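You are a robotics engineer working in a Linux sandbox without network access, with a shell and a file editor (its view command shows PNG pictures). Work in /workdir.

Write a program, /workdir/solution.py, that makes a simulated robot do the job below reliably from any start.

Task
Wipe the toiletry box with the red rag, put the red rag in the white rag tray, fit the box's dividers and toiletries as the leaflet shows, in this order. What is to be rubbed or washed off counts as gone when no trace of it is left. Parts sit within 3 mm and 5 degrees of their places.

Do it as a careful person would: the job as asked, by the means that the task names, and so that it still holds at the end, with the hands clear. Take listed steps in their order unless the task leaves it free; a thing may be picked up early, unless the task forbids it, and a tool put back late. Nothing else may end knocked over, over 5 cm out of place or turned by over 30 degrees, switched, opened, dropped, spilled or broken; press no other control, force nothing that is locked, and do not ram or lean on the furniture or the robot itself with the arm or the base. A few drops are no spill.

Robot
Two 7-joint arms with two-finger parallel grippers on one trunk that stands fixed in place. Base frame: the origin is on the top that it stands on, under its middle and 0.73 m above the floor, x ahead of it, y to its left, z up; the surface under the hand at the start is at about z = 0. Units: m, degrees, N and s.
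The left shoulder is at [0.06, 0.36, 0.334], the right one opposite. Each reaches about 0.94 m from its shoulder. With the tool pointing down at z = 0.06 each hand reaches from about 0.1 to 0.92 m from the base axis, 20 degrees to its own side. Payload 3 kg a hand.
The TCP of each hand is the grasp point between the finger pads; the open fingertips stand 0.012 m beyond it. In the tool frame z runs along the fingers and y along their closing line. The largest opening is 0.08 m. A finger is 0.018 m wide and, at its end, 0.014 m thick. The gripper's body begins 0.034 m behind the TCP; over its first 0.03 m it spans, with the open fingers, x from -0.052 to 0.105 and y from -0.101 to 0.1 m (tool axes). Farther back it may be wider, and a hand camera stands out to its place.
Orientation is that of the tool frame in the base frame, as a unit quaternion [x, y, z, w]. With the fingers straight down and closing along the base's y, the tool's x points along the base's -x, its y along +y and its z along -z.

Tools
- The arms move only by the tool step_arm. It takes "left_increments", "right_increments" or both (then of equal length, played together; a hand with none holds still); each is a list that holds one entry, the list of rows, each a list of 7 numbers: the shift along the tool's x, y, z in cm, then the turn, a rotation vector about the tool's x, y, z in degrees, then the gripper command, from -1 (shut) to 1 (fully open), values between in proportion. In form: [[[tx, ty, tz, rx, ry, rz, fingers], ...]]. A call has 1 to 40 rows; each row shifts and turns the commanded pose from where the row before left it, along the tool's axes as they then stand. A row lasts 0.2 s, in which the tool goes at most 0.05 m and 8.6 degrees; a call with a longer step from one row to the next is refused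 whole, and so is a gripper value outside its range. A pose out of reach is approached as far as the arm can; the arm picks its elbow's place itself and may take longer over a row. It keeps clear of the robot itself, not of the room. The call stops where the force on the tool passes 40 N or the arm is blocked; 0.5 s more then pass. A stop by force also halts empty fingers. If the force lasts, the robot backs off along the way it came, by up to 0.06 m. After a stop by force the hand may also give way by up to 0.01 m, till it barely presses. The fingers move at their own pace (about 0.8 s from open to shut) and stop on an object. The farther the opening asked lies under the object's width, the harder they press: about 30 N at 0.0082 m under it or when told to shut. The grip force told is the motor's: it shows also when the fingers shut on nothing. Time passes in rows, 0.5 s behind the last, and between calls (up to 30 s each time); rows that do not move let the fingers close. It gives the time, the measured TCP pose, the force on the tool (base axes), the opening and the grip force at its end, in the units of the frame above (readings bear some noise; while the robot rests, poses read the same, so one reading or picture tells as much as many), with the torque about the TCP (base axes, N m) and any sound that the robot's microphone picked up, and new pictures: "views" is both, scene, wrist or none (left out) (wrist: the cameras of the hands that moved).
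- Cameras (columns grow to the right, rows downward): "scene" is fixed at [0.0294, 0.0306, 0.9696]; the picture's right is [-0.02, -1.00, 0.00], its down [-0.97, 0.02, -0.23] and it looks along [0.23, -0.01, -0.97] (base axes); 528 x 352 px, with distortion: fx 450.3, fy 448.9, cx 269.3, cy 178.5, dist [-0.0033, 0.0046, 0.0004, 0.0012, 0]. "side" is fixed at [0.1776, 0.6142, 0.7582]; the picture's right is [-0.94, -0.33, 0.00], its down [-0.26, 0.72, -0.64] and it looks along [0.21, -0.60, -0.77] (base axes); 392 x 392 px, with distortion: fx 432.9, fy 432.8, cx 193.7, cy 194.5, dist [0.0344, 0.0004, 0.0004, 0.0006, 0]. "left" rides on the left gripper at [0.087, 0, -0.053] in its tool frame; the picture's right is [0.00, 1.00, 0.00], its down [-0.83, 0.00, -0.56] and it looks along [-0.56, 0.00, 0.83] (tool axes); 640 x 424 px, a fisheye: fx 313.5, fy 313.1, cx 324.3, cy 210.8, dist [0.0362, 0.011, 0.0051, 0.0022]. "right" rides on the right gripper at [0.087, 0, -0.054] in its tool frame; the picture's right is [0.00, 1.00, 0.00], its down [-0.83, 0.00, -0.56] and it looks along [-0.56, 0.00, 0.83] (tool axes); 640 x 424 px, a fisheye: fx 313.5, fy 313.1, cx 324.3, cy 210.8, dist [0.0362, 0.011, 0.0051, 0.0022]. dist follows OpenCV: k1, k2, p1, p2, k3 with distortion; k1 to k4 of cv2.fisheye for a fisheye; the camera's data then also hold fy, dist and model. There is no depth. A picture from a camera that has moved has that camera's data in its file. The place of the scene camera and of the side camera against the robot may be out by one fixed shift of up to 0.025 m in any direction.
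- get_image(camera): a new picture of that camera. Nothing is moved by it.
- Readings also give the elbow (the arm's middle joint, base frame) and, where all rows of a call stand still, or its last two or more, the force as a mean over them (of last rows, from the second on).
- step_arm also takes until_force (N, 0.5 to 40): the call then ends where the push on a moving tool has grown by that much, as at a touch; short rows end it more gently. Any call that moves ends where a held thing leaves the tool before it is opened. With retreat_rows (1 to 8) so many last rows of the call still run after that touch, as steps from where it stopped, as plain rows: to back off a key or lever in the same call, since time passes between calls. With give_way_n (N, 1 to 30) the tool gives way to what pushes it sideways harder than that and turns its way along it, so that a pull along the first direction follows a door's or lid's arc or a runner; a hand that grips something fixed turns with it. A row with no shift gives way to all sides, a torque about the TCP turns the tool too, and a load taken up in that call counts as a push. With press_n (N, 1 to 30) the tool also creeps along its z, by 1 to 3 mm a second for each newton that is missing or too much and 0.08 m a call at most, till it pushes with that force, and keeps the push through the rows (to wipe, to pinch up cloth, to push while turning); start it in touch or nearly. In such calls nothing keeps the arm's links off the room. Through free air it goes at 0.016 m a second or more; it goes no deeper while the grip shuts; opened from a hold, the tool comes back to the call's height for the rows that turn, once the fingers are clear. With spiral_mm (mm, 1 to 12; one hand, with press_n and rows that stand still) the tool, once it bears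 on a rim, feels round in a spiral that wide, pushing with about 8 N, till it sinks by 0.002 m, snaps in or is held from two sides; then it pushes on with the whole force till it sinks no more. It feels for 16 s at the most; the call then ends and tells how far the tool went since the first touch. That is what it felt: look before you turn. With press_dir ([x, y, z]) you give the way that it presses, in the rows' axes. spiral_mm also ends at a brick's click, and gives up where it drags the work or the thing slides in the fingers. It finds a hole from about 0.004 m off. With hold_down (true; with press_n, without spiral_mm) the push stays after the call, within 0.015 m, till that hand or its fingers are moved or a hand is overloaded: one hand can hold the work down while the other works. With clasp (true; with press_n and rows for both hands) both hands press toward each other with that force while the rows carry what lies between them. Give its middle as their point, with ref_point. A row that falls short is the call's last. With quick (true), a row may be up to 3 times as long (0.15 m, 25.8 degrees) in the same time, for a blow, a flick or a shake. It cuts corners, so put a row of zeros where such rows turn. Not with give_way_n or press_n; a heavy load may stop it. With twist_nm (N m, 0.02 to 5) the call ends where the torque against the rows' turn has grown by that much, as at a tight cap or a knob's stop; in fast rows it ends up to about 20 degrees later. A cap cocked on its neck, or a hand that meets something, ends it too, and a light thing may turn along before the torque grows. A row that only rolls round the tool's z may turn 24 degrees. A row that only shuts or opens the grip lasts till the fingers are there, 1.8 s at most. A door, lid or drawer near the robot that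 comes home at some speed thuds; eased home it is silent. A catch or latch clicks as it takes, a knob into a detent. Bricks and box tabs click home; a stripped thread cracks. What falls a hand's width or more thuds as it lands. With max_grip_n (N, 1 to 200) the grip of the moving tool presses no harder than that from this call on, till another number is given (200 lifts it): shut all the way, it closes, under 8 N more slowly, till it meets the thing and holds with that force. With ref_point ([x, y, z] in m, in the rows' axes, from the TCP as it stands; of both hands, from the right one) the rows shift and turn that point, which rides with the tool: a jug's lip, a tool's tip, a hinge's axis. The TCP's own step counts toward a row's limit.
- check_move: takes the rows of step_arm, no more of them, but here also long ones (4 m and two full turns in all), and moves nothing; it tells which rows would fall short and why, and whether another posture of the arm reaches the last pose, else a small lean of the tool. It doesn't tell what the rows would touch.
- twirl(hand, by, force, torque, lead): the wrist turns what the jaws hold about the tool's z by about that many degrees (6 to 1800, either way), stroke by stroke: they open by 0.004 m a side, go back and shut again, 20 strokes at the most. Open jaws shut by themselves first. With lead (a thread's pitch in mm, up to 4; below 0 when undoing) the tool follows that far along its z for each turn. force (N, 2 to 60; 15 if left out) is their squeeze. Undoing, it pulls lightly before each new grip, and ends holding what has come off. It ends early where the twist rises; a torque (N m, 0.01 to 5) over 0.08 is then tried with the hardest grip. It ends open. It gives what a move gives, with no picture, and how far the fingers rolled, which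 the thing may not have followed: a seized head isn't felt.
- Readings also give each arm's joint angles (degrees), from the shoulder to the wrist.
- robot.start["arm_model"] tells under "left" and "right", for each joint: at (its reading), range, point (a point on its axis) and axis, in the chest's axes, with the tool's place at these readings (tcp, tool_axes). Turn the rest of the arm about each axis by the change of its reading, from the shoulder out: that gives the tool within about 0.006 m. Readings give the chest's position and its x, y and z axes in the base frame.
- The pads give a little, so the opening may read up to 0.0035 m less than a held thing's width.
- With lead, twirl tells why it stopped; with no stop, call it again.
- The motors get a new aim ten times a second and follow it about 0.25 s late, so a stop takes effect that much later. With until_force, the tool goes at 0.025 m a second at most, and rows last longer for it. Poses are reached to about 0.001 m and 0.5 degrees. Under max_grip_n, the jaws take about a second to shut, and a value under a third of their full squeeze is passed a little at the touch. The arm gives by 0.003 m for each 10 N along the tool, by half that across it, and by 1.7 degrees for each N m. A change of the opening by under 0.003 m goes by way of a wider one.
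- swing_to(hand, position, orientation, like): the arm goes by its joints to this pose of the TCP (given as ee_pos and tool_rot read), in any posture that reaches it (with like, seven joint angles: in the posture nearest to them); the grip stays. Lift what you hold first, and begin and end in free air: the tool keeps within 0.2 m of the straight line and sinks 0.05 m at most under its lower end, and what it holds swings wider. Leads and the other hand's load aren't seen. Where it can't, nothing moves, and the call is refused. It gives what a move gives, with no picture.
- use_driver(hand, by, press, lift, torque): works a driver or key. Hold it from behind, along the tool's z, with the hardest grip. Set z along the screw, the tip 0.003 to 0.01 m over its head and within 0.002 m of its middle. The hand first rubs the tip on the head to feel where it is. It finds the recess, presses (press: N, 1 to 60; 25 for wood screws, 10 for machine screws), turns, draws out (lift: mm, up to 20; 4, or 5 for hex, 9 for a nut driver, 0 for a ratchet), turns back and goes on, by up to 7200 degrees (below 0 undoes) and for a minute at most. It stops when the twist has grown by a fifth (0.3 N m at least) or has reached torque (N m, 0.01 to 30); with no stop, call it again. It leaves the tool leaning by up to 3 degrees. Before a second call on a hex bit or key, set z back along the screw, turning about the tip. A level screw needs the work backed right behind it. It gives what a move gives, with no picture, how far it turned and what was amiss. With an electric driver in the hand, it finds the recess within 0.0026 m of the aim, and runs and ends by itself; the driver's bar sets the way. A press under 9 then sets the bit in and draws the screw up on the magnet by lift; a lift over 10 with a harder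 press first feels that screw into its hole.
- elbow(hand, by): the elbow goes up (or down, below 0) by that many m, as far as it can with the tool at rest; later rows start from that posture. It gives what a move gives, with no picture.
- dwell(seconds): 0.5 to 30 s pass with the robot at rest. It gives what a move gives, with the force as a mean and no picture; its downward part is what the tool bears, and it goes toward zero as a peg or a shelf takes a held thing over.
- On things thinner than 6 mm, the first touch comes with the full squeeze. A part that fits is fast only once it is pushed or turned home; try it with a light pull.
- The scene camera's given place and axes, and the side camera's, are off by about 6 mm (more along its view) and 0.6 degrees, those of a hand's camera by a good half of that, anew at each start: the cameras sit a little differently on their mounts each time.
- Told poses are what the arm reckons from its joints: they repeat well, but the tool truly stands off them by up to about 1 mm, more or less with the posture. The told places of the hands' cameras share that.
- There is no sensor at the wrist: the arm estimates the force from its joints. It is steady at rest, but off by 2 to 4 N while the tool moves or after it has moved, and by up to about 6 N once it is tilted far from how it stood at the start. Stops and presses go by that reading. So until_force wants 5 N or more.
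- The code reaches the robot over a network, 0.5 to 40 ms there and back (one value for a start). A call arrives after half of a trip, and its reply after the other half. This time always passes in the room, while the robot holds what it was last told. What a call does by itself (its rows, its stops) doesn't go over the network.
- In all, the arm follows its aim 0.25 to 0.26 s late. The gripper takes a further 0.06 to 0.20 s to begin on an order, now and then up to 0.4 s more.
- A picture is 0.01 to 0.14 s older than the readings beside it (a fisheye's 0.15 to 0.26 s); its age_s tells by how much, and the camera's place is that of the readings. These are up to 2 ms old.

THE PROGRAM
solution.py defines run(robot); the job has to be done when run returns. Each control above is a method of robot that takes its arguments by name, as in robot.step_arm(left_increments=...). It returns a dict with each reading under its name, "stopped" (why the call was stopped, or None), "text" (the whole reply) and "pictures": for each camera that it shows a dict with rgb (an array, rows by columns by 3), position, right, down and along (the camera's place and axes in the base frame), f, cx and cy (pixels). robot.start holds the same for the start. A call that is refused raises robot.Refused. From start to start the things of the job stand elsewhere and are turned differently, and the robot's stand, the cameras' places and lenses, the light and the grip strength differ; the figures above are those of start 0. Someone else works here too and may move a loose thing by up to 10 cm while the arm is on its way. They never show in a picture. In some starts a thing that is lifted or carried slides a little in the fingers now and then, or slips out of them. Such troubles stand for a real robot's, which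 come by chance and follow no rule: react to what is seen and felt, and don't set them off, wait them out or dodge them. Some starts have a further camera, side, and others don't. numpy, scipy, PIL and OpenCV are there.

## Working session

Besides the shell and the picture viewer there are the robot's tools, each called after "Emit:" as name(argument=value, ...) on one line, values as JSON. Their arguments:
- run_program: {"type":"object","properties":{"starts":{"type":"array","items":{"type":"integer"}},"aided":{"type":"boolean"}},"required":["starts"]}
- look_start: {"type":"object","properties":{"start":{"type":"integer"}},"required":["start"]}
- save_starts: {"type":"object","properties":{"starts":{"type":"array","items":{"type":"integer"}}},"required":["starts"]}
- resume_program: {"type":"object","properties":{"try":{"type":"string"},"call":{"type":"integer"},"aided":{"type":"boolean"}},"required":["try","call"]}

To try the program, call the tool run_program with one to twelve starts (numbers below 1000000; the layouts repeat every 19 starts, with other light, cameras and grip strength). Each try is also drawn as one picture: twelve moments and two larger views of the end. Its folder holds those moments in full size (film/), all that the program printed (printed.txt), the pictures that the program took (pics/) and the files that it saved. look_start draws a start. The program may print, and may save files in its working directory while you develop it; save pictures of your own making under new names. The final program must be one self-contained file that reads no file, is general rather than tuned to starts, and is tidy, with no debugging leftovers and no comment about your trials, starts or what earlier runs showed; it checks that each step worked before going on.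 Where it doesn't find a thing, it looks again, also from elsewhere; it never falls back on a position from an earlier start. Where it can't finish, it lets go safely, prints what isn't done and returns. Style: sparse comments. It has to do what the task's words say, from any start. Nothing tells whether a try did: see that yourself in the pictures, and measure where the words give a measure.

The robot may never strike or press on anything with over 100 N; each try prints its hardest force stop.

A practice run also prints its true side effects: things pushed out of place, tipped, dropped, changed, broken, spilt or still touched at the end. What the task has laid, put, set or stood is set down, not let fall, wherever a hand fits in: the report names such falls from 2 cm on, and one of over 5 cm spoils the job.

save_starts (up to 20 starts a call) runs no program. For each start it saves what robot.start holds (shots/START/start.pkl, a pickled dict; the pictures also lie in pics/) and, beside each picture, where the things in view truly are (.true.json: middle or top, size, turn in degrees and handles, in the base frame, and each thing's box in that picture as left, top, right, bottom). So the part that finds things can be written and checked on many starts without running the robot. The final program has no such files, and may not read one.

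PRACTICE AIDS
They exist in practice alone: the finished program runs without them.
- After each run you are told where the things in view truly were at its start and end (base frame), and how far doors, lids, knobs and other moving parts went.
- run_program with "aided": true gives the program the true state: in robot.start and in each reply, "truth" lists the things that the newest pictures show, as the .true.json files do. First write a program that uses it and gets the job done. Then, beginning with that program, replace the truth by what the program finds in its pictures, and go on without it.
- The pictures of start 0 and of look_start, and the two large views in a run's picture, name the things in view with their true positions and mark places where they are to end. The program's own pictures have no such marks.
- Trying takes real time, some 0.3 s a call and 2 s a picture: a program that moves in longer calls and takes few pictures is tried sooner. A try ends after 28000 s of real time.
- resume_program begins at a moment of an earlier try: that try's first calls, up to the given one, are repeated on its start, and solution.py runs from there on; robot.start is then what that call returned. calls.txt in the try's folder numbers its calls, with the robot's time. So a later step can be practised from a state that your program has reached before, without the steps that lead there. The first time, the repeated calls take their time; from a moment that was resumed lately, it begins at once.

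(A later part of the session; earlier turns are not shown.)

```bash
cd /workdir && cat src/a_head.py src/b_arm.py src/c_space.py src/d_shot.py
```

```text
"""Wipe the toiletry box, put the rag in its tray, then fit the dividers and the toiletries.

Lengths are in metres and angles in degrees. A hand pose is (x, y, z, yaw, pitch, roll):
at zero angles the fingers point down and the hand camera is on the robot's side.
"""
from collections import namedtuple
from contextlib import suppress
from copy import copy
from functools import cached_property, lru_cache, partial
from itertools import combinations, islice, product

import cv2
import numpy as np
from scipy import ndimage
from scipy.spatial import ConvexHull
from scipy.spatial.transform import Rotation

X, Y, Z = np.eye(3)
CAMERA = np.array([0.0866, 0.0, -0.0535])
CAMERA_PITCH = 34.0
OWN_FRAME = np.zeros(3), np.eye(3)


class Failure(Exception):
    pass


def wrap(angle, period=360.0):
    return (angle + period / 2) % period - period / 2


def unit(v):
    return v / np.maximum(np.linalg.norm(v, axis=-1, keepdims=True), 1e-12)


def about(axis, angle):
    a, cross = np.radians(angle)[..., None, None], np.cross(np.eye(3), axis)
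    return np.eye(3) + np.sin(a) * cross + (1 - np.cos(a)) * (cross @ cross)


def turn(yaw):
    return about(Z, yaw)


def heading(v):
    return np.degrees(np.arctan2(v[..., 1], v[..., 0]))


def axes(pose):
    return turn(pose[..., 3]) @ about(Y, pose[..., 4]) @ about(X, pose[..., 5]) * [-1, 1, -1]


def pose_at(point, yaw, pitch=0.0, roll=0.0):
    return np.array([*point, yaw, pitch, roll], float)


def pose_from(point, rotation):
    yaw = heading(-rotation[..., 0])
    rest = turn(-yaw) @ rotation
    angles = np.stack([yaw, heading(rest[..., ::2, 0] * [-1, 1]), heading(rest[..., 1, 1:])], -1)
    return np.concatenate([point, angles], -1)


def shifted(pose, by):
    return np.concatenate([pose[..., :3] + by, pose[..., 3:]], -1)


def backed(pose, by):
    return shifted(pose, -by * axes(pose)[..., 2])


def moved(poses, before, after):
    """The poses that keep to a thing as it goes from one position and rotation to another."""
    change = after[1] @ before[1].T
    return pose_from(after[0] + (poses[..., :3] - before[0]) @ change.T, change @ axes(poses))


def between(way, step, angle):
    """Poses along the waypoints, the first one left out."""
    poses = []
    for a, b in zip(way, way[1:]):
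        n = max(1, np.linalg.norm(b[:3] - a[:3]) / step, np.linalg.norm(b[3:] - a[3:]) / angle)
        poses += list(np.linspace(a, b, int(np.ceil(n)) + 1)[1:])
    return np.array(poses)


class Arm:
    def __init__(self, robot, side):
        self.robot, self.side, self.state = robot, side, robot.start
        self.model = {k: np.array(v, float) for k, v in robot.start['arm_model'][side].items()}
        self.chest = np.array(robot.start['chest position'])
        self.shoulder = self.model['point'][0] + self.chest
        self.sign = 1 if side == 'left' else -1
        self.opening, self.load, self.refused = 0.08, None, []
        self.mount = np.zeros(6)
        self.table_colour = np.array([90.0, 100, 92])
        self.angles = np.zeros(3)
        self.resync()

    def read(self, name):
        return np.array(self.state[f'{self.side}_{name}'], float)

    @property
    def position(self):
        return self.read('ee_pos')

    @property
    def rotation(self):
        return Rotation.from_quat(self.read('tool_rot')).as_matrix()

    @property
    def width(self):
        return float(self.read('gripper_width'))

    @property
    def pose(self):
        return np.concatenate([self.position, self.angles])

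    @property
    def twist(self):
        """How far the elbow has swung from its upright plane."""
        return abs(self.read('joint angles')[2])

    @property
    def downward(self):
        return (-Z @ self.rotation).tolist()

    def resync(self):
        self.angles = self.angles + wrap(pose_from(self.position, self.rotation)[3:] - self.angles)

    def azimuth(self, points):
        return heading(np.asarray(points)[..., :2] - self.shoulder[:2])

    def unwound(self, poses):
        """The same poses with the yaw counted within the wrist's range."""
        poses = np.array(poses, float)
        middle = self.azimuth(poses) - 45 * self.sign
        poses[..., 3] = middle + wrap(poses[..., 3] - middle)
        return poses

    def joints(self, poses):
        """Joint angles with the elbow up, and their least distance from a limit."""
        poses, m = np.atleast_2d(poses), self.model
        goal, want = poses[:, :3] - self.chest, axes(poses)
        azimuth = self.azimuth(poses[:, :3] - 0.2 * want[:, :, 2])
        q = np.tile([0.0, 0, 0, 135, 0, 55, 0], (len(poses), 1))
        q[:, 0], q[:, 6] = -self.sign * azimuth, self.sign * (poses[:, 3] - azimuth)
        free = [0, 1, 3, 4, 5, 6]
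        for _ in range(18):
            rot, shift, lines = np.tile(np.eye(3), (len(q), 1, 1)), np.zeros((len(q), 3)), []
            for axis, point, angle in zip(unit(m['axis']), m['point'], (q - m['at']).T):
                lines.append((rot @ axis, rot @ point + shift))
                rot = rot @ Rotation.from_rotvec(np.radians(angle)[:, None] * axis).as_matrix()
                shift = lines[-1][1] - rot @ point
            tcp = rot @ m['tcp'] + shift
            twist = Rotation.from_matrix(want @ (rot @ m['tool_axes'].T).transpose(0, 2, 1)).as_rotvec()
            error = np.hstack([goal - tcp, 0.3 * twist])
            jac = np.stack([np.hstack([np.cross(a, tcp - p), 0.3 * a]) for a, p in lines], -1)[:, :, free]
            normal = jac.transpose(0, 2, 1) @ jac + 2e-4 * np.eye(6)
            change = np.degrees(np.linalg.solve(normal, jac.transpose(0, 2, 1) @ error[..., None])[..., 0])
            q[:, free] += change / np.maximum(1, abs(change).max(1, keepdims=True) / 25)
        low, high = m['range'].T + [[10, 0, 0, 35, 50, 36, 10], [-10, 0, 0, 0, -50, 0, -10]]
        forearm = np.linspace(lines[3][1], lines[5][1], 8)
        from_post = np.linalg.norm(forearm[..., :2] + [0.018, 0], axis=-1).min(0)
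        links = np.concatenate([forearm, np.linspace(lines[6][1], tcp, 3)[:2]])
        from_other = np.linalg.norm(links[..., :2] - self.shoulder[:2] * [1, -1], axis=-1).min(0)
        margin = np.minimum.reduce([np.minimum(q - low, high - q).min(1), (from_post - 0.105) * 300,
                                    np.interp(from_other, [0, 0.135, 0.17, 0.25], [-30, 0, 1, 20])])
        return q, np.where(np.linalg.norm(error, axis=1) < 0.003, margin, -90)

    def was_refused(self, poses):
        return (abs(poses[:, None] - np.reshape(self.refused, (-1, 6))) < [0.02, 0.02, 0.1, 20, 7, 7]).all(2).any(1)

    def rows(self, poses):
        p, rot, rows = self.position, self.rotation, []
        for pose, new in zip(poses, axes(poses)):
            twist = Rotation.from_matrix(rot.T @ new).as_rotvec(degrees=True)
            rows.append([*(100 * rot.T @ (pose[:3] - p)), *twist, self.opening / 0.04 - 1])
            p, rot = pose[:3], new
        return np.array(rows).tolist()

    def can_follow(self, way):
        poses = between([self.pose, *way], 0.12, 30.0)
        try:
            reply = self.robot.check_move(**{f'{self.side}_increments': [self.rows(poses)]})
        except self.robot.Refused:
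            return False
        return f'{self.side} hand would fall short' not in reply['text']

    def play(self, rows, **options):
        for i in range(0, len(rows), 40):
            self.state = self.robot.step_arm(**{f'{self.side}_increments': [rows[i:i + 40]]}, **options)
            if self.state['stopped']:
                break
        return self.state['stopped']

    def rest(self, count, **options):
        return self.play([[0, 0, 0, 0, 0, 0, self.opening / 0.04 - 1]] * count, **options)

    def move(self, *way, step=0.04, rest=0, **options):
        """Goes through the poses and returns why it stopped early, if it did."""
        poses = between([self.pose, *way], step, 7.0)
        stopped = self.play(self.rows(np.vstack([poses] + [poses[-1:]] * rest)), **options)
        self.angles = poses[-1, 3:].copy()
        if np.degrees(Rotation.from_matrix(self.rotation.T @ axes(poses[-1])).magnitude()) > 1.4:
            self.resync()
            self.angles = self.unwound(self.pose)[3:] if stopped else self.angles
        return stopped

    def settle(self, pose, within=0.0006):
        for _ in range(3):
            twist = np.degrees(Rotation.from_matrix(self.rotation.T @ axes(pose)).magnitude())
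            if np.linalg.norm(self.position - pose[:3]) < within and twist < 500 * within:
                break
            self.move(pose, step=0.01)

    def set_fingers(self, opening):
        self.opening = float(np.clip(opening, 0, 0.08))
        self.rest(2)

    def lift_elbow(self):
        try:
            self.state = self.robot.swing_to(hand=self.side, position=self.position.tolist(),
                                             orientation=self.read('tool_rot').tolist(),
                                             like=self.joints(self.pose)[0][0].tolist())
        except self.robot.Refused:
            pass


def shell(low, high, pitch):
    """Points on the faces of a block."""
    lines = [np.linspace(a, b, int(np.ceil((b - a) / pitch)) + 1) for a, b in zip(low, high)]
    grid = np.stack(np.meshgrid(*lines), -1).reshape(-1, len(low))
    return grid[(np.isclose(grid, low) | np.isclose(grid, high)).any(1)]


def tube(radius, low, high, pitch):
    around = np.linspace(0, 2 * np.pi, int(2 * np.pi * radius / pitch) + 1, endpoint=False)
    a, z = np.meshgrid(around, np.linspace(low, high, int((high - low) / pitch) + 2))
    return np.stack([radius * np.cos(a), radius * np.sin(a), z], -1).reshape(-1, 3)


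HAND_PARTS = [
    shell([-0.022, -0.104, -0.06], [0.022, 0.104, -0.035], 0.015),
    shell([-0.031, -0.104, -0.11], [0.031, 0.104, -0.06], 0.025),
    shell([-0.053, -0.019, -0.083], [-0.029, 0.019, -0.046], 0.015),
    shell([0.075, -0.018, -0.09], [0.113, 0.018, -0.049], 0.015),
    shell([0.03, -0.015, -0.097], [0.075, 0.015, -0.066], 0.016),
    shell([-0.03, -0.095, -0.155], [0.03, 0.095, -0.13], 0.04),
    tube(0.05, -0.16, -0.11, 0.03),
    tube(0.065, -0.3, -0.19, 0.045),
]
HAND_BODY = np.vstack(HAND_PARTS)


def finger_points(opening):
    w = opening / 2
    finger = np.vstack([shell([-0.009, w, -0.008], [0.009, w + 0.014, 0.012], 0.007),
                        shell([-0.01, w + 0.004, -0.022], [0.01, w + 0.021, -0.009], 0.01),
                        shell([-0.011, w + 0.004, -0.035], [0.011, w + 0.026, -0.023], 0.012)])
    return np.vstack([finger, finger * [1, -1, 1]])


def tip_depth(pose):
    return -(finger_points(0) @ axes(pose)[2]).min()


def carried(poses, points):
    poses = np.atleast_2d(poses)
    return poses[:, None, :3] + points @ axes(poses).transpose(0, 2, 1)


def solid_gap(points, parts):
    """How far at least each point is from the blocks that bound the parts."""
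    return np.min([np.maximum(part.min(0) - points, points - part.max(0)).max(-1) for part in parts], 0)


def hand_gap(pose, opening, other_pose, other_opening):
    """How near a hand comes to the other one, as that draws back along its fingers."""
    way = np.array([backed(other_pose, by) for by in (0, 0.02, 0.045, 0.08)])
    points = carried(way, np.vstack([HAND_BODY, finger_points(other_opening)]))
    return solid_gap((points - pose[:3]) @ axes(pose), [*HAND_PARTS, *np.split(finger_points(opening), 2)]).min()


def prism(centre, yaw, half_x, half_y, top, radius=0.0):
    return centre[0], centre[1], yaw, half_x, half_y, top, radius


def bounding_prism(points):
    centre, (a, b), yaw = cv2.minAreaRect(np.float32(points[:, :2]))
    return prism(centre, yaw, a / 2, b / 2, points[:, 2].max())


def distance(points, prisms, most=0.04):
    """Signed distance from each point to the nearest of some upright prisms, up to a limit."""
    flat = points.reshape(-1, 3)
    best = np.full(len(flat), float(most))
    for x, y, yaw, half_x, half_y, top, radius in prisms:
        bound = abs(turn(yaw)[:2, :2]) @ [half_x, half_y] + radius + most
        near = np.flatnonzero((flat[:, 2] < top + most) & (abs(flat[:, 0] - x) < bound[0])
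                              & (abs(flat[:, 1] - y) < bound[1]))
        local = abs((flat[near, :2] - [x, y]) @ turn(yaw)[:2, :2])
        a, b, up = local[:, 0] - half_x, local[:, 1] - half_y, flat[near, 2] - top
        side = np.hypot(np.maximum(a, 0), np.maximum(b, 0)) + np.minimum(np.maximum(a, b), 0) - radius
        gap = np.hypot(np.maximum(side, 0), np.maximum(up, 0)) + np.minimum(np.maximum(side, up), 0)
        best[near] = np.minimum(best[near], gap)
    return best.reshape(points.shape[:-1])


# The wall behind the table, the trunk and the feet of the arms.
FIXTURES = [prism([1.178, 0], 0, 0.5, 2, 2), prism([0, 0], 0, 0, 0, 0.035, 0.053),
            prism([-0.01, 0], 0, 0.075, 0.031, 0.098), prism([-0.018, 0], 0, 0, 0, 2, 0.018),
            *(prism([0.02, y], 0, 0.04, 0, top, radius) for y in (-0.36, 0.36)
              for top, radius in ((0.1, 0.076), (0.42, 0.066))),
            *(prism([0, y], 0, 0.09, 0.097, 0.03) for y in (-0.36, 0.36))]

def ramp(value, low, high):
    return np.clip((value - low) / (high - low), 0, 1)


# Mixes of red, green and blue in which a thing stands out bright; 'any' is for edges of either sense.
CHANNELS = {'grey': [0.45, 0.4, 0.15], 'any': [0.4, 0.35, 0.25], 'white': [0.2, 0, 0.8], 'orange': [1, 0, -1],
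            'green': [-1, 2, -1], 'pink': [0.8, -2, 1.2]}

# From 0 to 1, given log(red / green), log(blue / green) and the brightness against the table's.
LIKENESS = {
    'table': lambda r, b, v: (abs(r + b + 0.19) < 0.09) & (abs(r - b + 0.02) < 0.13) & (v > 0.25),
    'plywood': lambda r, b, v: ramp(v, 0.75, 1.4) * ramp(r - b, 0.12, 0.22) * ramp(r - b, 0.6, 0.45),
    'shaded plywood': lambda r, b, v: ramp(v, 0.5, 0.9) * ramp(r - b, 0.12, 0.22) * ramp(r - b, 0.6, 0.45),
    'veneer': lambda r, b, v: ramp(v, 0.8, 1.3) * ramp(r - b, 0.15, 0.28) * ramp(r - b, 0.72, 0.62),
    'shaded veneer': lambda r, b, v: ramp(v, 0.45, 0.85) * ramp(r - b, 0.15, 0.28) * ramp(r - b, 0.72, 0.62),
    'white': lambda r, b, v: ramp(v, 0.7, 1.2) * ramp(np.hypot(r, b), 0.12, 0.07),
    'orange': lambda r, b, v: ramp(r - b, 0.38, 0.6) * ramp(b, -0.1, -0.2) * ramp(v, 0.3, 0.5),
    'green': lambda r, b, v: ramp(r + b, -0.3, -0.5) * ramp(r, -0.1, -0.2),
    'pink': lambda r, b, v: ramp(b, 0.03, 0.08) * ramp(r, 0.03, 0.08) * ramp(r - b, 0.3, 0.2),
    'red': lambda r, b, v: ramp(r, 0.07, 0.12) * ramp(abs(b + 0.035) - 0.1 * r, 0.065, 0.035) * ramp(v, 0.25, 0.4),
}


class Shot:
    """A hand camera's picture, white-balanced on the table."""

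    def __init__(self, picture, arm):
        self.arm, self.pose, self.channels = arm, arm.pose, {}
        self.lens = picture['dist']
        self.focal = np.array([picture['f'], picture['fy']])
        self.centre = np.array([picture['cx'], picture['cy']])
        # Reckoned from the TCP, so that what is seen agrees with where the fingers go.
        self.told_origin = arm.position + arm.rotation @ CAMERA
        frame = np.array([picture['right'], picture['down'], picture['along']]).T
        self.told_frame = Rotation.from_matrix(frame).as_matrix()
        self.place()
        self.tcp, self.tool = arm.position, arm.rotation
        self.size = np.array(picture['rgb'].shape[1::-1])
        self.open = self.unblocked(arm.width)
        self.balance(picture['rgb'].astype(np.float32))

    def place(self, nudge=np.zeros(6)):
        mount = self.arm.mount
        self.origin = self.told_origin + self.told_frame @ mount[:3] + nudge[:3]
        self.frame = (Rotation.from_rotvec(nudge[3:]).as_matrix() @ self.told_frame
                      @ Rotation.from_rotvec(mount[3:]).as_matrix())

    def bend(self, angle):
        k, a2 = self.lens, angle * angle
        return 1 + a2 * (k[0] + a2 * (k[1] + a2 * (k[2] + a2 * k[3])))

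    def project(self, points):
        local = (points - self.origin) @ self.frame
        radius = np.hypot(local[..., 0], local[..., 1]) + 1e-12
        angle = np.arctan2(radius, local[..., 2])
        return local[..., :2] * (angle * self.bend(angle) / radius)[..., None] * self.focal + self.centre

    def rays(self, pixels):
        flat = (pixels - self.centre) / self.focal
        angle = radius = np.linalg.norm(flat, axis=-1, keepdims=True) + 1e-12
        for _ in range(8):
            angle = radius / self.bend(angle)
        return np.concatenate([flat / radius * np.sin(angle), np.cos(angle)], -1) @ self.frame.T

    def on_level(self, pixels, height):
        rays = self.rays(pixels)
        return self.origin + rays * ((height - self.origin[2]) / np.minimum(rays[..., 2], -1e-3))[..., None]

    def pick(self, image, pixels, mode=cv2.INTER_LINEAR):
        flat = np.clip(pixels.reshape(-1, 2), -99, 2000).astype(np.float32)
        padded = np.vstack([flat, np.zeros((-len(flat) % 1024, 2), np.float32)]).reshape(-1, 1024, 2)
        values = cv2.remap(np.asarray(image, np.float32), padded, None, mode)
        return values.reshape(-1, *image.shape[2:])[:len(flat)].reshape(*pixels.shape[:-1], *image.shape[2:])

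    def sample(self, image, points):
        return self.pick(image, self.project(points))

    def sees(self, points):
        return self.sample(self.open, points) > 0.99

    def outline(self, points, grow=0):
        mask = np.zeros(self.size[::-1], np.uint8)
        hull = cv2.convexHull(np.int32(np.clip(self.project(points), -3000, 3000)))
        cv2.fillConvexPoly(mask, hull, 1)
        if grow:
            cv2.polylines(mask, [hull], True, 1, 2 * grow)
        return mask > 0

    def without(self, things):
        """The same picture with these things blanked out."""
        shot = copy(self)
        for thing in things:
            for block in thing.blocks:
                shot.open = shot.open & ~self.outline(thing.world(list(product(*zip(*block)))), 3)
        return shot

    def unblocked(self, width):
        free = np.zeros(self.size[::-1], bool)
        free[3:-3, 3:-3] = True
        fingers = finger_points(width)
        for side in (fingers[fingers[:, 1] > 0], fingers[fingers[:, 1] < 0]):
            for part in (side[side[:, 2] > -0.015], side[side[:, 2] < -0.007]):
                free &= ~self.outline(self.tcp + part @ self.tool.T, 7)
        columns, rows = np.meshgrid(np.arange(self.size[0]), np.arange(self.size[1]))
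        u, v = (columns - self.centre[0]) / self.focal[0], (rows - self.centre[1]) / self.focal[1]
        return free & (v < 0.6 - 0.17 * u * u) & (np.hypot(u, v) < 1.14)

    def balance(self, rgb):
        smooth = cv2.GaussianBlur(rgb, (0, 0), 1.2) + 4
        pixels = np.stack(np.meshgrid(np.arange(0, self.size[0], 4), np.arange(0, self.size[1], 4)), -1).reshape(-1, 2)
        ground = self.on_level(pixels, 0)
        colours = smooth[pixels[:, 1], pixels[:, 0]]
        tint = np.log(colours[:, ::2] / colours[:, 1:2])
        table = (self.open[pixels[:, 1], pixels[:, 0]] & (abs(ground[:, 0] - 0.25) < 0.3) & (abs(ground[:, 1]) < 0.6)
                 & (tint.sum(1) < -0.11) & (tint.min(1) > -0.3) & (tint.max(1) < 0.05) & (colours[:, 1] > 35))
        if table.sum() > 200:
            self.arm.table_colour = np.median(colours[table], 0)
        gain = np.float32([90, 100, 92] / self.arm.table_colour)
        self.rgb, smooth = rgb * gain, smooth * gain
        self.light = smooth[..., 1] / 100
        self.red, self.blue = np.log(smooth[..., 0] / smooth[..., 1]), np.log(smooth[..., 2] / smooth[..., 1])

    def channel(self, name):
        if name not in self.channels:
            self.channels[name] = cv2.GaussianBlur(self.rgb @ np.float32(CHANNELS[name]), (0, 0), 0.6)
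        return self.channels[name]

    def likeness(self, name):
        return np.float32(LIKENESS[name](self.red, self.blue, self.light))
```

```bash
cd /workdir && cat src/g_scene.py src/h_hands.py src/i_watch.py
```

```text
class Clutter:
    """How high unknown things can be, given where the bare table has been seen."""
    PITCH, LEVELS = 0.01, 29

    def __init__(self):
        self.grid = Grid([-0.1, -0.75], [0.72, 0.7], self.PITCH).points
        self.heights = (np.arange(self.LEVELS) + 0.3) * self.PITCH
        self.voxels = self.grid[:, :, None] + self.heights[:, None] * Z
        self.solid = np.ones(self.voxels.shape[:3], bool)
        self.solid[self.grid[:, 0, 0] < 0.45, :, 17:] = False
        self.solid[(self.grid[:, :, 0] < 0.155) & (abs(self.grid[:, :, 1]) < 0.5)] = False
        self.field = None

    def carve(self, shot):
        bare = cv2.erode(np.uint8(shot.likeness('table') * shot.open), np.ones((4, 4), np.uint8))
        self.solid[self.solid] = shot.sample(bare, self.voxels[self.solid]) < 0.5
        self.field = None

    def vacate(self, prisms):
        self.solid[distance(self.grid, prisms) < 0.013] = False
        self.field = None

    def shape(self):
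        x = self.grid[:, :, 0]
        ground = ndimage.binary_opening(self.solid[:, :, 0], np.ones((2, 2)))
        standing = np.cumprod(self.solid, 2).astype(bool) & ground[:, :, None]
        # Toward the wall stand leaflets, which are hollow and lean back.
        front = np.where(ground & (x > 0.45), x, 9).min(0)
        leaning = self.solid & (self.heights < (1.8 * (x - front) + 0.035)[:, :, None])
        return np.where((x > 0.45)[:, :, None], leaning, standing)

    def distance(self, points):
        if self.field is None:
            solid = np.pad(self.shape(), ((0, 0), (0, 0), (0, 6)))
            self.field = (ndimage.distance_transform_edt(~solid) - ndimage.distance_transform_edt(solid)
                          + np.where(solid, 0.5, -0.5)) * self.PITCH
        cells = (points - self.voxels[0, 0, 0]) / self.PITCH
        return ndimage.map_coordinates(self.field, np.moveaxis(cells, -1, 0), order=1, mode='nearest')

    def covers(self, points):
        return self.distance(points * [1, 1, 0] + Z * 0.005) < -0.004


class Rag:
    name, in_holder = 'rag', False
    HANGING = tube(0.07, -0.1, -0.04, 0.03)

    def __init__(self):
        self.position = self.cells = None

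    def find(self, shots):
        red = TABLE.view(shots, 'red', 0.024) > 0.35
        red = ndimage.binary_opening(ndimage.binary_fill_holes(ndimage.binary_closing(red, np.ones((6, 6)))),
                                     np.ones((4, 4)))
        labels, count = ndimage.label(red)
        areas = ndimage.sum(red, labels, range(1, count + 1)) * TABLE.pitch ** 2
        if count == 0 or areas.max() < 0.002:
            return False
        mask = labels == areas.argmax() + 1
        self.cells, self.depth = TABLE.points[mask], ndimage.distance_transform_edt(mask)[mask] * TABLE.pitch
        self.position = self.cells.mean(0)
        return True

    def prisms(self):
        return [prism(cell, 0, 0, 0, 0.03, 0.012) for cell in self.cells[::23]]


class Scene:
    def __init__(self):
        self.box, self.tray, self.rag = Box('toiletry box'), Tray('rag tray'), Rag()
        self.long = Divider('long divider', 0.211)
        self.shorts = [Divider('first short divider', 0.131), Divider('second short divider', 0.131)]
        self.toiletries = [Balm('balm pot'), Lotion('lotion bottle'), Toner('toner bottle')]
        self.parts = [*self.shorts, self.long, *self.toiletries]
        self.clutter, self.dust, self.holder = Clutter(), None, {}
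        # Where the fitted parts sit, in the box's frame.
        self.fitted = {}

    def solids(self, *skip):
        return [t for t in (self.box, self.tray, *self.parts) if t.position is not None and t not in skip]

    def gap(self, points, skip=(), table=True):
        prisms = [*FIXTURES, *self.holder.values(), *(p for thing in self.solids(*skip) for p in thing.prisms())]
        gap = np.minimum(distance(points, prisms), self.clutter.distance(points))
        return np.minimum(gap, points[..., 2] + 0.012) if table else gap

    def clearance(self, poses, opening, skip=()):
        points = carried(poses, np.vstack([HAND_BODY, finger_points(opening)]))
        body, fingers = np.split(points[..., 2], [len(HAND_BODY)], 1)
        return np.minimum.reduce([self.gap(points, skip, False).min(1), body.min(1), 6 * fingers.min(1) + 0.009])

    def in_box(self, point):
        return bool((abs(self.box.local(point)[:2]) < [Box.L, Box.W]).all())

    def on_holder(self, part):
        return distance(part.world(part.middle) * [1, 1, 0], self.holder.values()) < 0

    def in_view(self, thing, shot):
        points = thing.world(thing.surface)
        return shot.sees(points[points[:, 2] > points[:, 2].max() - 0.02]).mean() > 0.9

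    def follow_box(self):
        for part, (position, rotation) in self.fitted.items():
            part.position, part.rotation = self.box.world(position), self.box.rotation @ rotation

    def refine(self, thing, shots, error=0.006):
        """Fits the thing from where it is believed to be, and tells how well it fits."""
        nearest = min(np.linalg.norm(shot.origin - thing.position - Z * thing.blocks[-1][1][2]) for shot in shots)
        reaches = np.maximum(np.array([1, 0.6, 0.35, 0, 0]) * min(error * 315 / nearest, 16), [4, 4, 2.5, 1.5, 1.5])
        freedom = spread(0.01, 0.01, 0.0008, yaw=0 if thing.is_round else 10)
        if not thing.upright:
            freedom[5] = 0.15
        elif thing is self.box:
            thing.put(thing.position * [1, 1, 0], thing.yaw)
            freedom = spread(0.01, 0.01, 0.0012, 0.15, 0.15, 10)
        elif isinstance(thing, Divider) and nearest < 0.14:
            freedom[0] = 0
        others = [t for t in self.solids(thing, self.tray) if not (thing in self.fitted and isinstance(t, Divider)
                                                                   and isinstance(thing, Divider))]
        share, count = fit(thing, shots, freedom, reaches, others, not thing.upright)
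        free_ends = isinstance(thing, Divider) and thing.upright and freedom[0] and thing not in self.fitted
        if free_ends and slip_of(thing, shots):
            thing.position = thing.world(X * slip_of(thing, shots))
            share, count = fit(thing, shots, freedom, reaches, others)
        return share * min(1, count / (90 if thing is self.box else 22))

    def confirm(self, thing, shots, good=0.45, error=0.006):
        """Whether the thing still stands where it is believed to; if so, its place is made more exact."""
        before = thing.place
        if self.refine(thing, shots, error) > good and np.linalg.norm(thing.position - before[0]) < error + 0.001:
            return self.found(thing)
        thing.position, thing.rotation = before
        return False

    def locate(self, thing, shots, within=np.inf):
        """Finds a thing that stands on the table, first where it was and then all around."""
        if thing is self.rag:
            return thing.find(shots) and self.found(thing)
        if not thing.upright:
            return self.confirm(thing, shots)
        if thing.position is not None and self.confirm(thing, shots, 0.62):
            return True
        before = thing.place
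        good = 0.55 if isinstance(thing, (Box, Divider)) else 0.5
        taken = [t.footprint if t is self.box else t.prisms()[0] for t in self.solids(thing, self.tray)
                 if type(t) is type(thing) or (t is self.box and thing not in self.toiletries)]
        allowed = distance(TABLE.points, taken) > 0.012
        if before[0] is not None:
            allowed &= np.linalg.norm(TABLE.points - before[0], axis=-1) < within
        ranked = []
        for score, position, yaw in candidates(thing, shots, allowed):
            for start in thing.yaws if isinstance(thing, Toner) else [yaw]:
                thing.put(position + Z * Box.FLOOR * (thing in self.toiletries and self.in_box(position)), start)
                quality = self.refine(thing, shots)
                if quality > good:
                    ranked.append((score + quality, thing.position, thing.rotation))
        thing.position, thing.rotation = max(ranked, key=lambda r: r[0])[1:] if ranked else before
        return bool(ranked) and self.found(thing)

    def is_free(self, taken, points):
        return ~self.clutter.covers(points) & (distance(points, taken) > 0.008)

    def guesses(self, part, shots, centre, reach):
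        """Places where a part may lie or stand, going by what the pictures show besides the known things."""
        shots = [shot.without(self.solids(part, self.tray, *self.toiletries)) for shot in shots]
        # The wood of the box and of the holder would crowd out a part on the open table, so that is searched apart.
        places = [(score, middle - rotation @ part.middle, rotation)
                  for layers, taken in product(part.colours(), ([], [self.box.footprint, *self.holder.values()]))
                  for score, middle, rotation in tumbles(part, layers, shots, centre, reach,
                                                         partial(self.is_free, taken))]
        near = np.linalg.norm(TABLE.points - centre * [1, 1, 0], axis=-1) < reach
        near &= self.is_free([p for other in self.solids(part, self.tray) for p in other.prisms()], TABLE.points)
        for part.foot in (0.02, 0.008, 0.0) if isinstance(part, Divider) else [0.0]:
            places += [(score, position, turn(yaw)) for score, position, yaw in candidates(part, shots, near, 2)]
        return [place[1:] for place in sorted(places, key=lambda place: -place[0])]

    def could_rest(self, part):
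        """Whether there is room for the part where it is believed to be."""
        points = part.world(part.surface)
        taken = [p for other in self.solids(part, self.tray) if other.upright for p in other.prisms()]
        return (-0.006 < points[:, 2].min() < 0.06 and (distance(points, taken) < -0.0015).mean() < 0.2
                and np.median(distance(part.world(part.spine), taken)) > 0.003
                and self.clutter.covers(points).mean() < 0.6)

    def settle(self, part):
        """Lets a part stand straight, or lie flat, if it nearly does and nothing props it up."""
        before, lowest = part.place, part.world(part.surface)[:, 2].min()
        if part.upright:
            part.put(part.world(part.middle) - part.middle - Z * lowest * (lowest < 0.003), part.yaw)
            part.foot = part.position[2]
        elif isinstance(part, Divider) and lowest < 0.006 and abs(part.rotation[2, 1]) > 0.93:
            part.lie_flat()
            if self.gap(part.world(part.surface), [part], table=False).min() < -0.002:
                part.position, part.rotation = before
        else:
            part.position = part.position - Z * lowest * (lowest < 0.003)

    def locate_fallen(self, part, shots, centre):
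        """Finds a part in any attitude, from views that lie apart."""
        before, ranked, others = part.place, [], self.solids(part, self.tray)
        part.in_holder = False
        for (position, rotation), change in product(self.guesses(part, shots, centre, 0.22), part.lookalikes):
            part.position, part.rotation = position + rotation @ (part.middle - change @ part.middle), rotation @ change
            standing = isinstance(part, Divider) and abs(rotation[2, 2]) > 0.999
            freedom = spread(0.01, 0.01, 0.01, *[15 * (not standing)] * 2, 15)
            for reaches in ((4, 4) if standing else (9, 7, 5, 4), (4, 2.5, 1.5, 1.5)):
                share = fit(part, shots, freedom, reaches, others, True)[0]
            quality = share + marked(part, shots, others)
            if share > 0.42 and quality > (0.62 if isinstance(part, Divider) else 0.42) and self.could_rest(part):
                ranked.append((quality, *part.place))
        part.position, part.rotation = max(ranked, key=lambda r: r[0])[1:] if ranked else before
        if ranked:
            self.settle(part)
        return bool(ranked) and self.found(part)

    def found(self, thing):
        footprint = [thing.footprint] if thing is self.box else thing.prisms()
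        if thing.in_holder:
            self.holder[thing] = prism(thing.position, thing.yaw, 0.05, 0.022, 0.02)
        self.clutter.vacate([*footprint, *self.holder.values()])
        if thing is self.box:
            self.follow_box()
        return True


class Trouble(Exception):
    """A step went wrong in a way that another try may mend."""


def camera_at(point, yaw, pitch):
    pose = pose_at(point, yaw, pitch)
    return shifted(pose, -axes(pose) @ CAMERA)


def at_height(pose, z):
    return shifted(pose, Z * (z - pose[..., 2:3]))


class Hands:
    """Moves the arms clear of the scene, and looks at it."""
    PARK = {'left': pose_at([0.38, 0.5, 0.36], 10, 15), 'right': pose_at([0.34, -0.58, 0.36], -25, 15)}

    def __init__(self, robot):
        self.robot, self.scene = robot, Scene()
        self.left, self.right = self.arms = Arm(robot, 'left'), Arm(robot, 'right')
        self.active = self.dropped = None

    def other(self, arm):
        return self.left if arm is self.right else self.right

    def holder(self):
        return next((arm for arm in self.arms if arm.load), None)

    def handiest(self, point):
        return min(self.arms, key=lambda arm: abs(np.linalg.norm(point[:2] - arm.shoulder[:2]) - 0.48)
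                   + bool(arm.load))

    def snap(self, arm):
        shot = Shot(self.robot.get_image(camera=arm.side)['pictures'][arm.side], arm)
        self.scene.clutter.carve(shot)
        return shot

    def rating(self, arm, poses, opening, skip=(), rise=0.09, least=0.003):
        """Above zero for poses that the arm can take and leave upward; more is better."""
        margin = np.minimum(arm.joints(poses)[1], arm.joints(shifted(poses, Z * rise))[1])
        margin[arm.was_refused(poses)] = -1
        gap = np.full(len(poses), -1.0)
        if (margin > 0).any():
            gap[margin > 0] = self.scene.clearance(poses[margin > 0], opening, skip)
        return np.where(gap > least, 4 * np.sqrt(1000 * gap.clip(0, 0.015)) + 2 * np.sqrt(margin.clip(0, 16)), -1000)

    def room(self, arm, poses):
        gap = self.scene.clearance(poses, max(arm.opening, arm.width), [arm.load])
        if arm.load is self.scene.rag:
            gap = np.minimum(gap, self.scene.gap(poses[:, None, :3] + Rag.HANGING).min(1))
        elif arm.load:
            points = (arm.load.world(arm.load.surface) - arm.position) @ arm.rotation
            gap = np.minimum(gap, self.scene.gap(carried(poses, points) - Z * arm.load.SAG, [arm.load]).min(1))
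        return gap

    def route(self, arm, goal, beyond):
        start = arm.pose
        need = min(0.016, *self.room(arm, shifted(np.array([start, goal]), Z * 0.4)) - 0.001)
        slack = min(0, *arm.joints([start, goal])[1]) - 1
        hub = np.array([0.36, 0.02 * arm.sign])
        for turns in ([], [0.5], [0, 1]):
            refusals = 0
            for height in np.arange(min(start[2], goal[2]), 0.44, 0.02):
                a, b = at_height(start, max(height, start[2])), at_height(goal, max(height, goal[2]))
                across = [a, *(np.r_[hub, (a + share * (b - a))[2:]] for share in turns), b]
                if self.room(arm, np.vstack([a, between(across, 0.02, 10)])).min() < need:
                    continue
                if arm.joints(between([start, *across, goal], 0.03, 15))[1].min() < slack:
                    continue
                if arm.can_follow([*across, goal, shifted(goal, Z * beyond)]):
                    return [*across, goal]
                refusals += 1
                if refusals == 3:
                    break

    def reaches(self, arm, goal, above=0.0):
        """Goes up, across and down to so far above the goal, if there is a way to the goal itself."""
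        if self.active not in (arm, None):
            self.park(self.active)
        self.active = arm
        goal = arm.unwound(goal)
        way = self.route(arm, shifted(goal, Z * above), -above)
        if way:
            self.run(arm, *way, step=0.025 if arm.load else 0.04, rest=1)
            if np.linalg.norm(arm.position - way[-1][:3]) < 0.01:
                return True
        arm.refused.append(goal)
        return False

    def go(self, arm, goal):
        if not self.reaches(arm, goal):
            raise Trouble('no clear way for the arm')

    def run(self, arm, *way, **options):
        """Moves with the load in mind, and tells whether a touch ended the move."""
        load = arm.load if isinstance(arm.load, Thing) else None
        if load:
            position, rotation = (load.position - arm.position) @ arm.rotation, arm.rotation.T @ load.rotation
        stopped = arm.move(*way, **options)
        if load:
            load.position, load.rotation = arm.position + arm.rotation @ position, arm.rotation @ rotation
        self.check_load(arm)
        if stopped and 'until_force' not in options and 'press_n' not in options:
            raise Trouble(stopped)
        return bool(stopped)

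    def check_load(self, arm):
        if arm.load and arm.width < (0.001 if arm.load is self.scene.rag else 0.0025):
            self.dropped, arm.load = arm.load, None
            self.dropped.position = arm.position * [1, 1, 0]
            raise Trouble(f'the {self.dropped.name} slipped out')

    def lower(self, arm, pose, force=10):
        """Goes down to the pose until something resists, and tells how far above it that was."""
        for _ in range(3):
            height = arm.position[2]
            if not self.run(arm, pose, until_force=force) or arm.position[2] > height - 0.003:
                break
            if arm.position[2] < pose[2] + 0.004:
                break
        return arm.position[2] - pose[2]

    def back_off(self):
        """Takes the working hand straight up, with its load if it has one."""
        arm = self.active
        if arm and arm.position[2] < 0.19:
            if not arm.load and arm.opening < arm.width - 0.001:
                arm.set_fingers(arm.width + 0.014)
            with suppress(Trouble):
                self.run(arm, at_height(arm.pose, 0.2), step=0.015)

    def park(self, arm):
        self.go(arm, self.PARK[arm.side])
        if arm.twist > 25 and not arm.load:
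            arm.lift_elbow()
        self.active = None

    def untwist(self):
        if self.active and self.active.twist > 50:
            with suppress(Trouble):
                self.park(self.active)

    def look_at(self, arm, point, height, yaw=None):
        """A picture from above the point, with the hand turned to about that yaw, if the arm gets there."""
        yaw = arm.angles[0] if yaw is None else yaw
        arm.opening = arm.opening if arm.load else 0.08
        poses, costs = [], []
        for pitch in (34, 22, 10):
            for turned in range(-180, 180, 15):
                for rise in (0, 0.05):
                    back = turn(yaw + turned) @ X * (height - point[2]) * np.tan(np.radians(34 - pitch)) * 0.6
                    poses.append(camera_at([*(point - back)[:2], height + rise], yaw + turned, pitch))
                    costs.append(0.12 * abs(turned) + 0.3 * (34 - pitch) + 60 * rise)
        poses = arm.unwound(poses)
        ratings = self.rating(arm, poses, 0.08, [arm.load], rise=0)
        ratings[self.room(arm, poses) < 0.02] = -1000
        for _ in range(6):
            ratings[arm.was_refused(poses)] = -1000
            k = np.argmax(ratings - costs)
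            if ratings[k] > 0 and self.reaches(arm, poses[k]):
                return self.snap(arm)

    def view(self, arm, point, yaw=None):
        shot = self.look_at(arm, point, 0.3, yaw)
        if not shot and not self.other(arm).load:
            shot = self.look_at(self.other(arm), point, 0.3)
        return shot or self.look_at(arm, 0.75 * point + [0.08, 0, 0], 0.38) or self.snap(arm)



class Watch(Hands):
    """Keeps the scene up to date."""

    def get_ready(self):
        for arm in self.arms:
            arm.move(at_height(arm.pose, 0.38))
        self.park(self.left)
        for attempt in range(4):
            shots = self.survey(attempt)
            for _, position, yaw in candidates(self.scene.box, shots, True, count=1):
                self.scene.box.put(position, yaw)
                if self.calibrate(shots):
                    return self.take_stock(shots)
        raise Failure('the toiletry box is not to be found')

    def survey(self, attempt=0):
        shots = []
        for arm, point in ((self.right, [0.36, -0.22, 0.45]), (self.right, [0.3, 0.02, 0.42]),
                           (self.left, [0.36, 0.36, 0.45])):
            away = [[0, 0, 0], [0.06, -0.08, -0.02], [0.03, 0.09, -0.02], [0.1, 0, 0]][attempt % 4]
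            self.go(arm, camera_at(np.add(point, away), 0, CAMERA_PITCH))
            shots.append(self.snap(arm))
        return shots

    def calibrate(self, shots):
        box, views = self.scene.box, []
        for arm in self.arms:
            for side in (-1, 1):
                yaw = arm.azimuth(box.position) + 65 * side * arm.sign
                views.append(self.look_at(arm, box.position, 0.27, yaw) or self.view(arm, box.position))
        agreement = calibrate(box, shots + views)
        shots += views
        self.scene.dust = np.mean([speckle(box, view) * view.sees(box.world(DUSTY_FLOOR)) for view in views], 0)
        return min(agreement[-4:]) > 0.55

    def take_stock(self, shots):
        scene = self.scene
        for thing in (scene.box, scene.tray, scene.rag, scene.long, *scene.shorts, *scene.toiletries):
            if not scene.locate(thing, shots):
                self.search(thing)

    def search(self, thing):
        scene, tried = self.scene, []
        may_fall = thing in scene.parts and thing.position is not None
        if may_fall and self.examine(thing, thing.position):
            return
        for attempt in range(4):
            shots = self.survey(attempt)
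            if not may_fall and scene.locate(thing, shots):
                return
            for position, rotation in scene.guesses(thing, shots, X * 0.33, 0.45) if may_fall else []:
                middle = position + rotation @ thing.middle
                if len(tried) < 2 * (attempt + 1) and all(np.linalg.norm(middle - point) > 0.08 for point in tried):
                    tried.append(middle)
                    if self.examine(thing, middle):
                        return
        raise Failure(f'the {thing.name} is not to be found')

    def examine(self, part, point, earlier=()):
        """Looks for a part near the point from three sides, be it standing or not. Minds what it may have hit."""
        scene, point = self.scene, point * [1, 1, 0]
        arm = self.handiest(point)
        yaw = arm.azimuth(point)
        shots = [self.view(arm, point + offset, yaw) for offset in ring(0.07, 3) @ turn(yaw + 180).T]
        scene.fitted.pop(part, None)
        part.position = None
        scene.locate(scene.box, shots, 0.15)
        for other in scene.solids(part, scene.box, scene.tray):
            if sum(scene.in_view(other, shot) for shot in shots) > 1 and np.linalg.norm(other.position - point) < 0.2:
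                seated = other in scene.fitted and isinstance(other, Divider)
                if not seated and not scene.confirm(other, shots, 0.5, 0.003):
                    scene.fitted.pop(other, None)
                    scene.locate_fallen(other, shots, other.position)
        part.put(point)
        if not scene.locate_fallen(part, [*shots, *earlier], point):
            return False
        middle = part.world(part.middle)
        return bool(earlier) or np.linalg.norm((middle - point)[:2]) < 0.11 or self.examine(part, middle, shots)

    def find_dropped(self):
        if self.dropped is self.scene.rag:
            self.find(self.handiest(self.dropped.position), self.dropped)
        elif self.dropped:
            self.dropped.put(self.dropped.position, self.dropped.yaw)
            self.search(self.dropped)
        self.dropped = None

    def find(self, arm, thing, yaw=None):
        """Looks where the thing was last seen, and farther if need be. Minds its neighbours too.

        Gives the picture, if the thing was found in it.
        """
        scene = self.scene
        shots = [self.view(arm, thing.world(thing.middle) * [1, 1, 0] if thing in scene.parts else thing.position, yaw)]
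        if not scene.locate(thing, shots, 0.15):
            return self.search(thing)
        for other in scene.solids(thing, scene.tray, *scene.fitted):
            if np.linalg.norm(other.position - thing.position) < 0.25 and scene.in_view(other, shots[0]):
                scene.locate(other, shots, 0.15)
        return shots[0]

    def look_around(self, thing):
        """Views from several sides show how far unknown things near it really reach."""
        arm = self.handiest(thing.position)
        outward = Y * np.sign(thing.position[1])
        for offset in (0.05 * outward + 0.13 * X, 0.04 * outward, 0.05 * outward - 0.08 * X):
            self.look_at(arm, thing.position + offset, 0.33)
```

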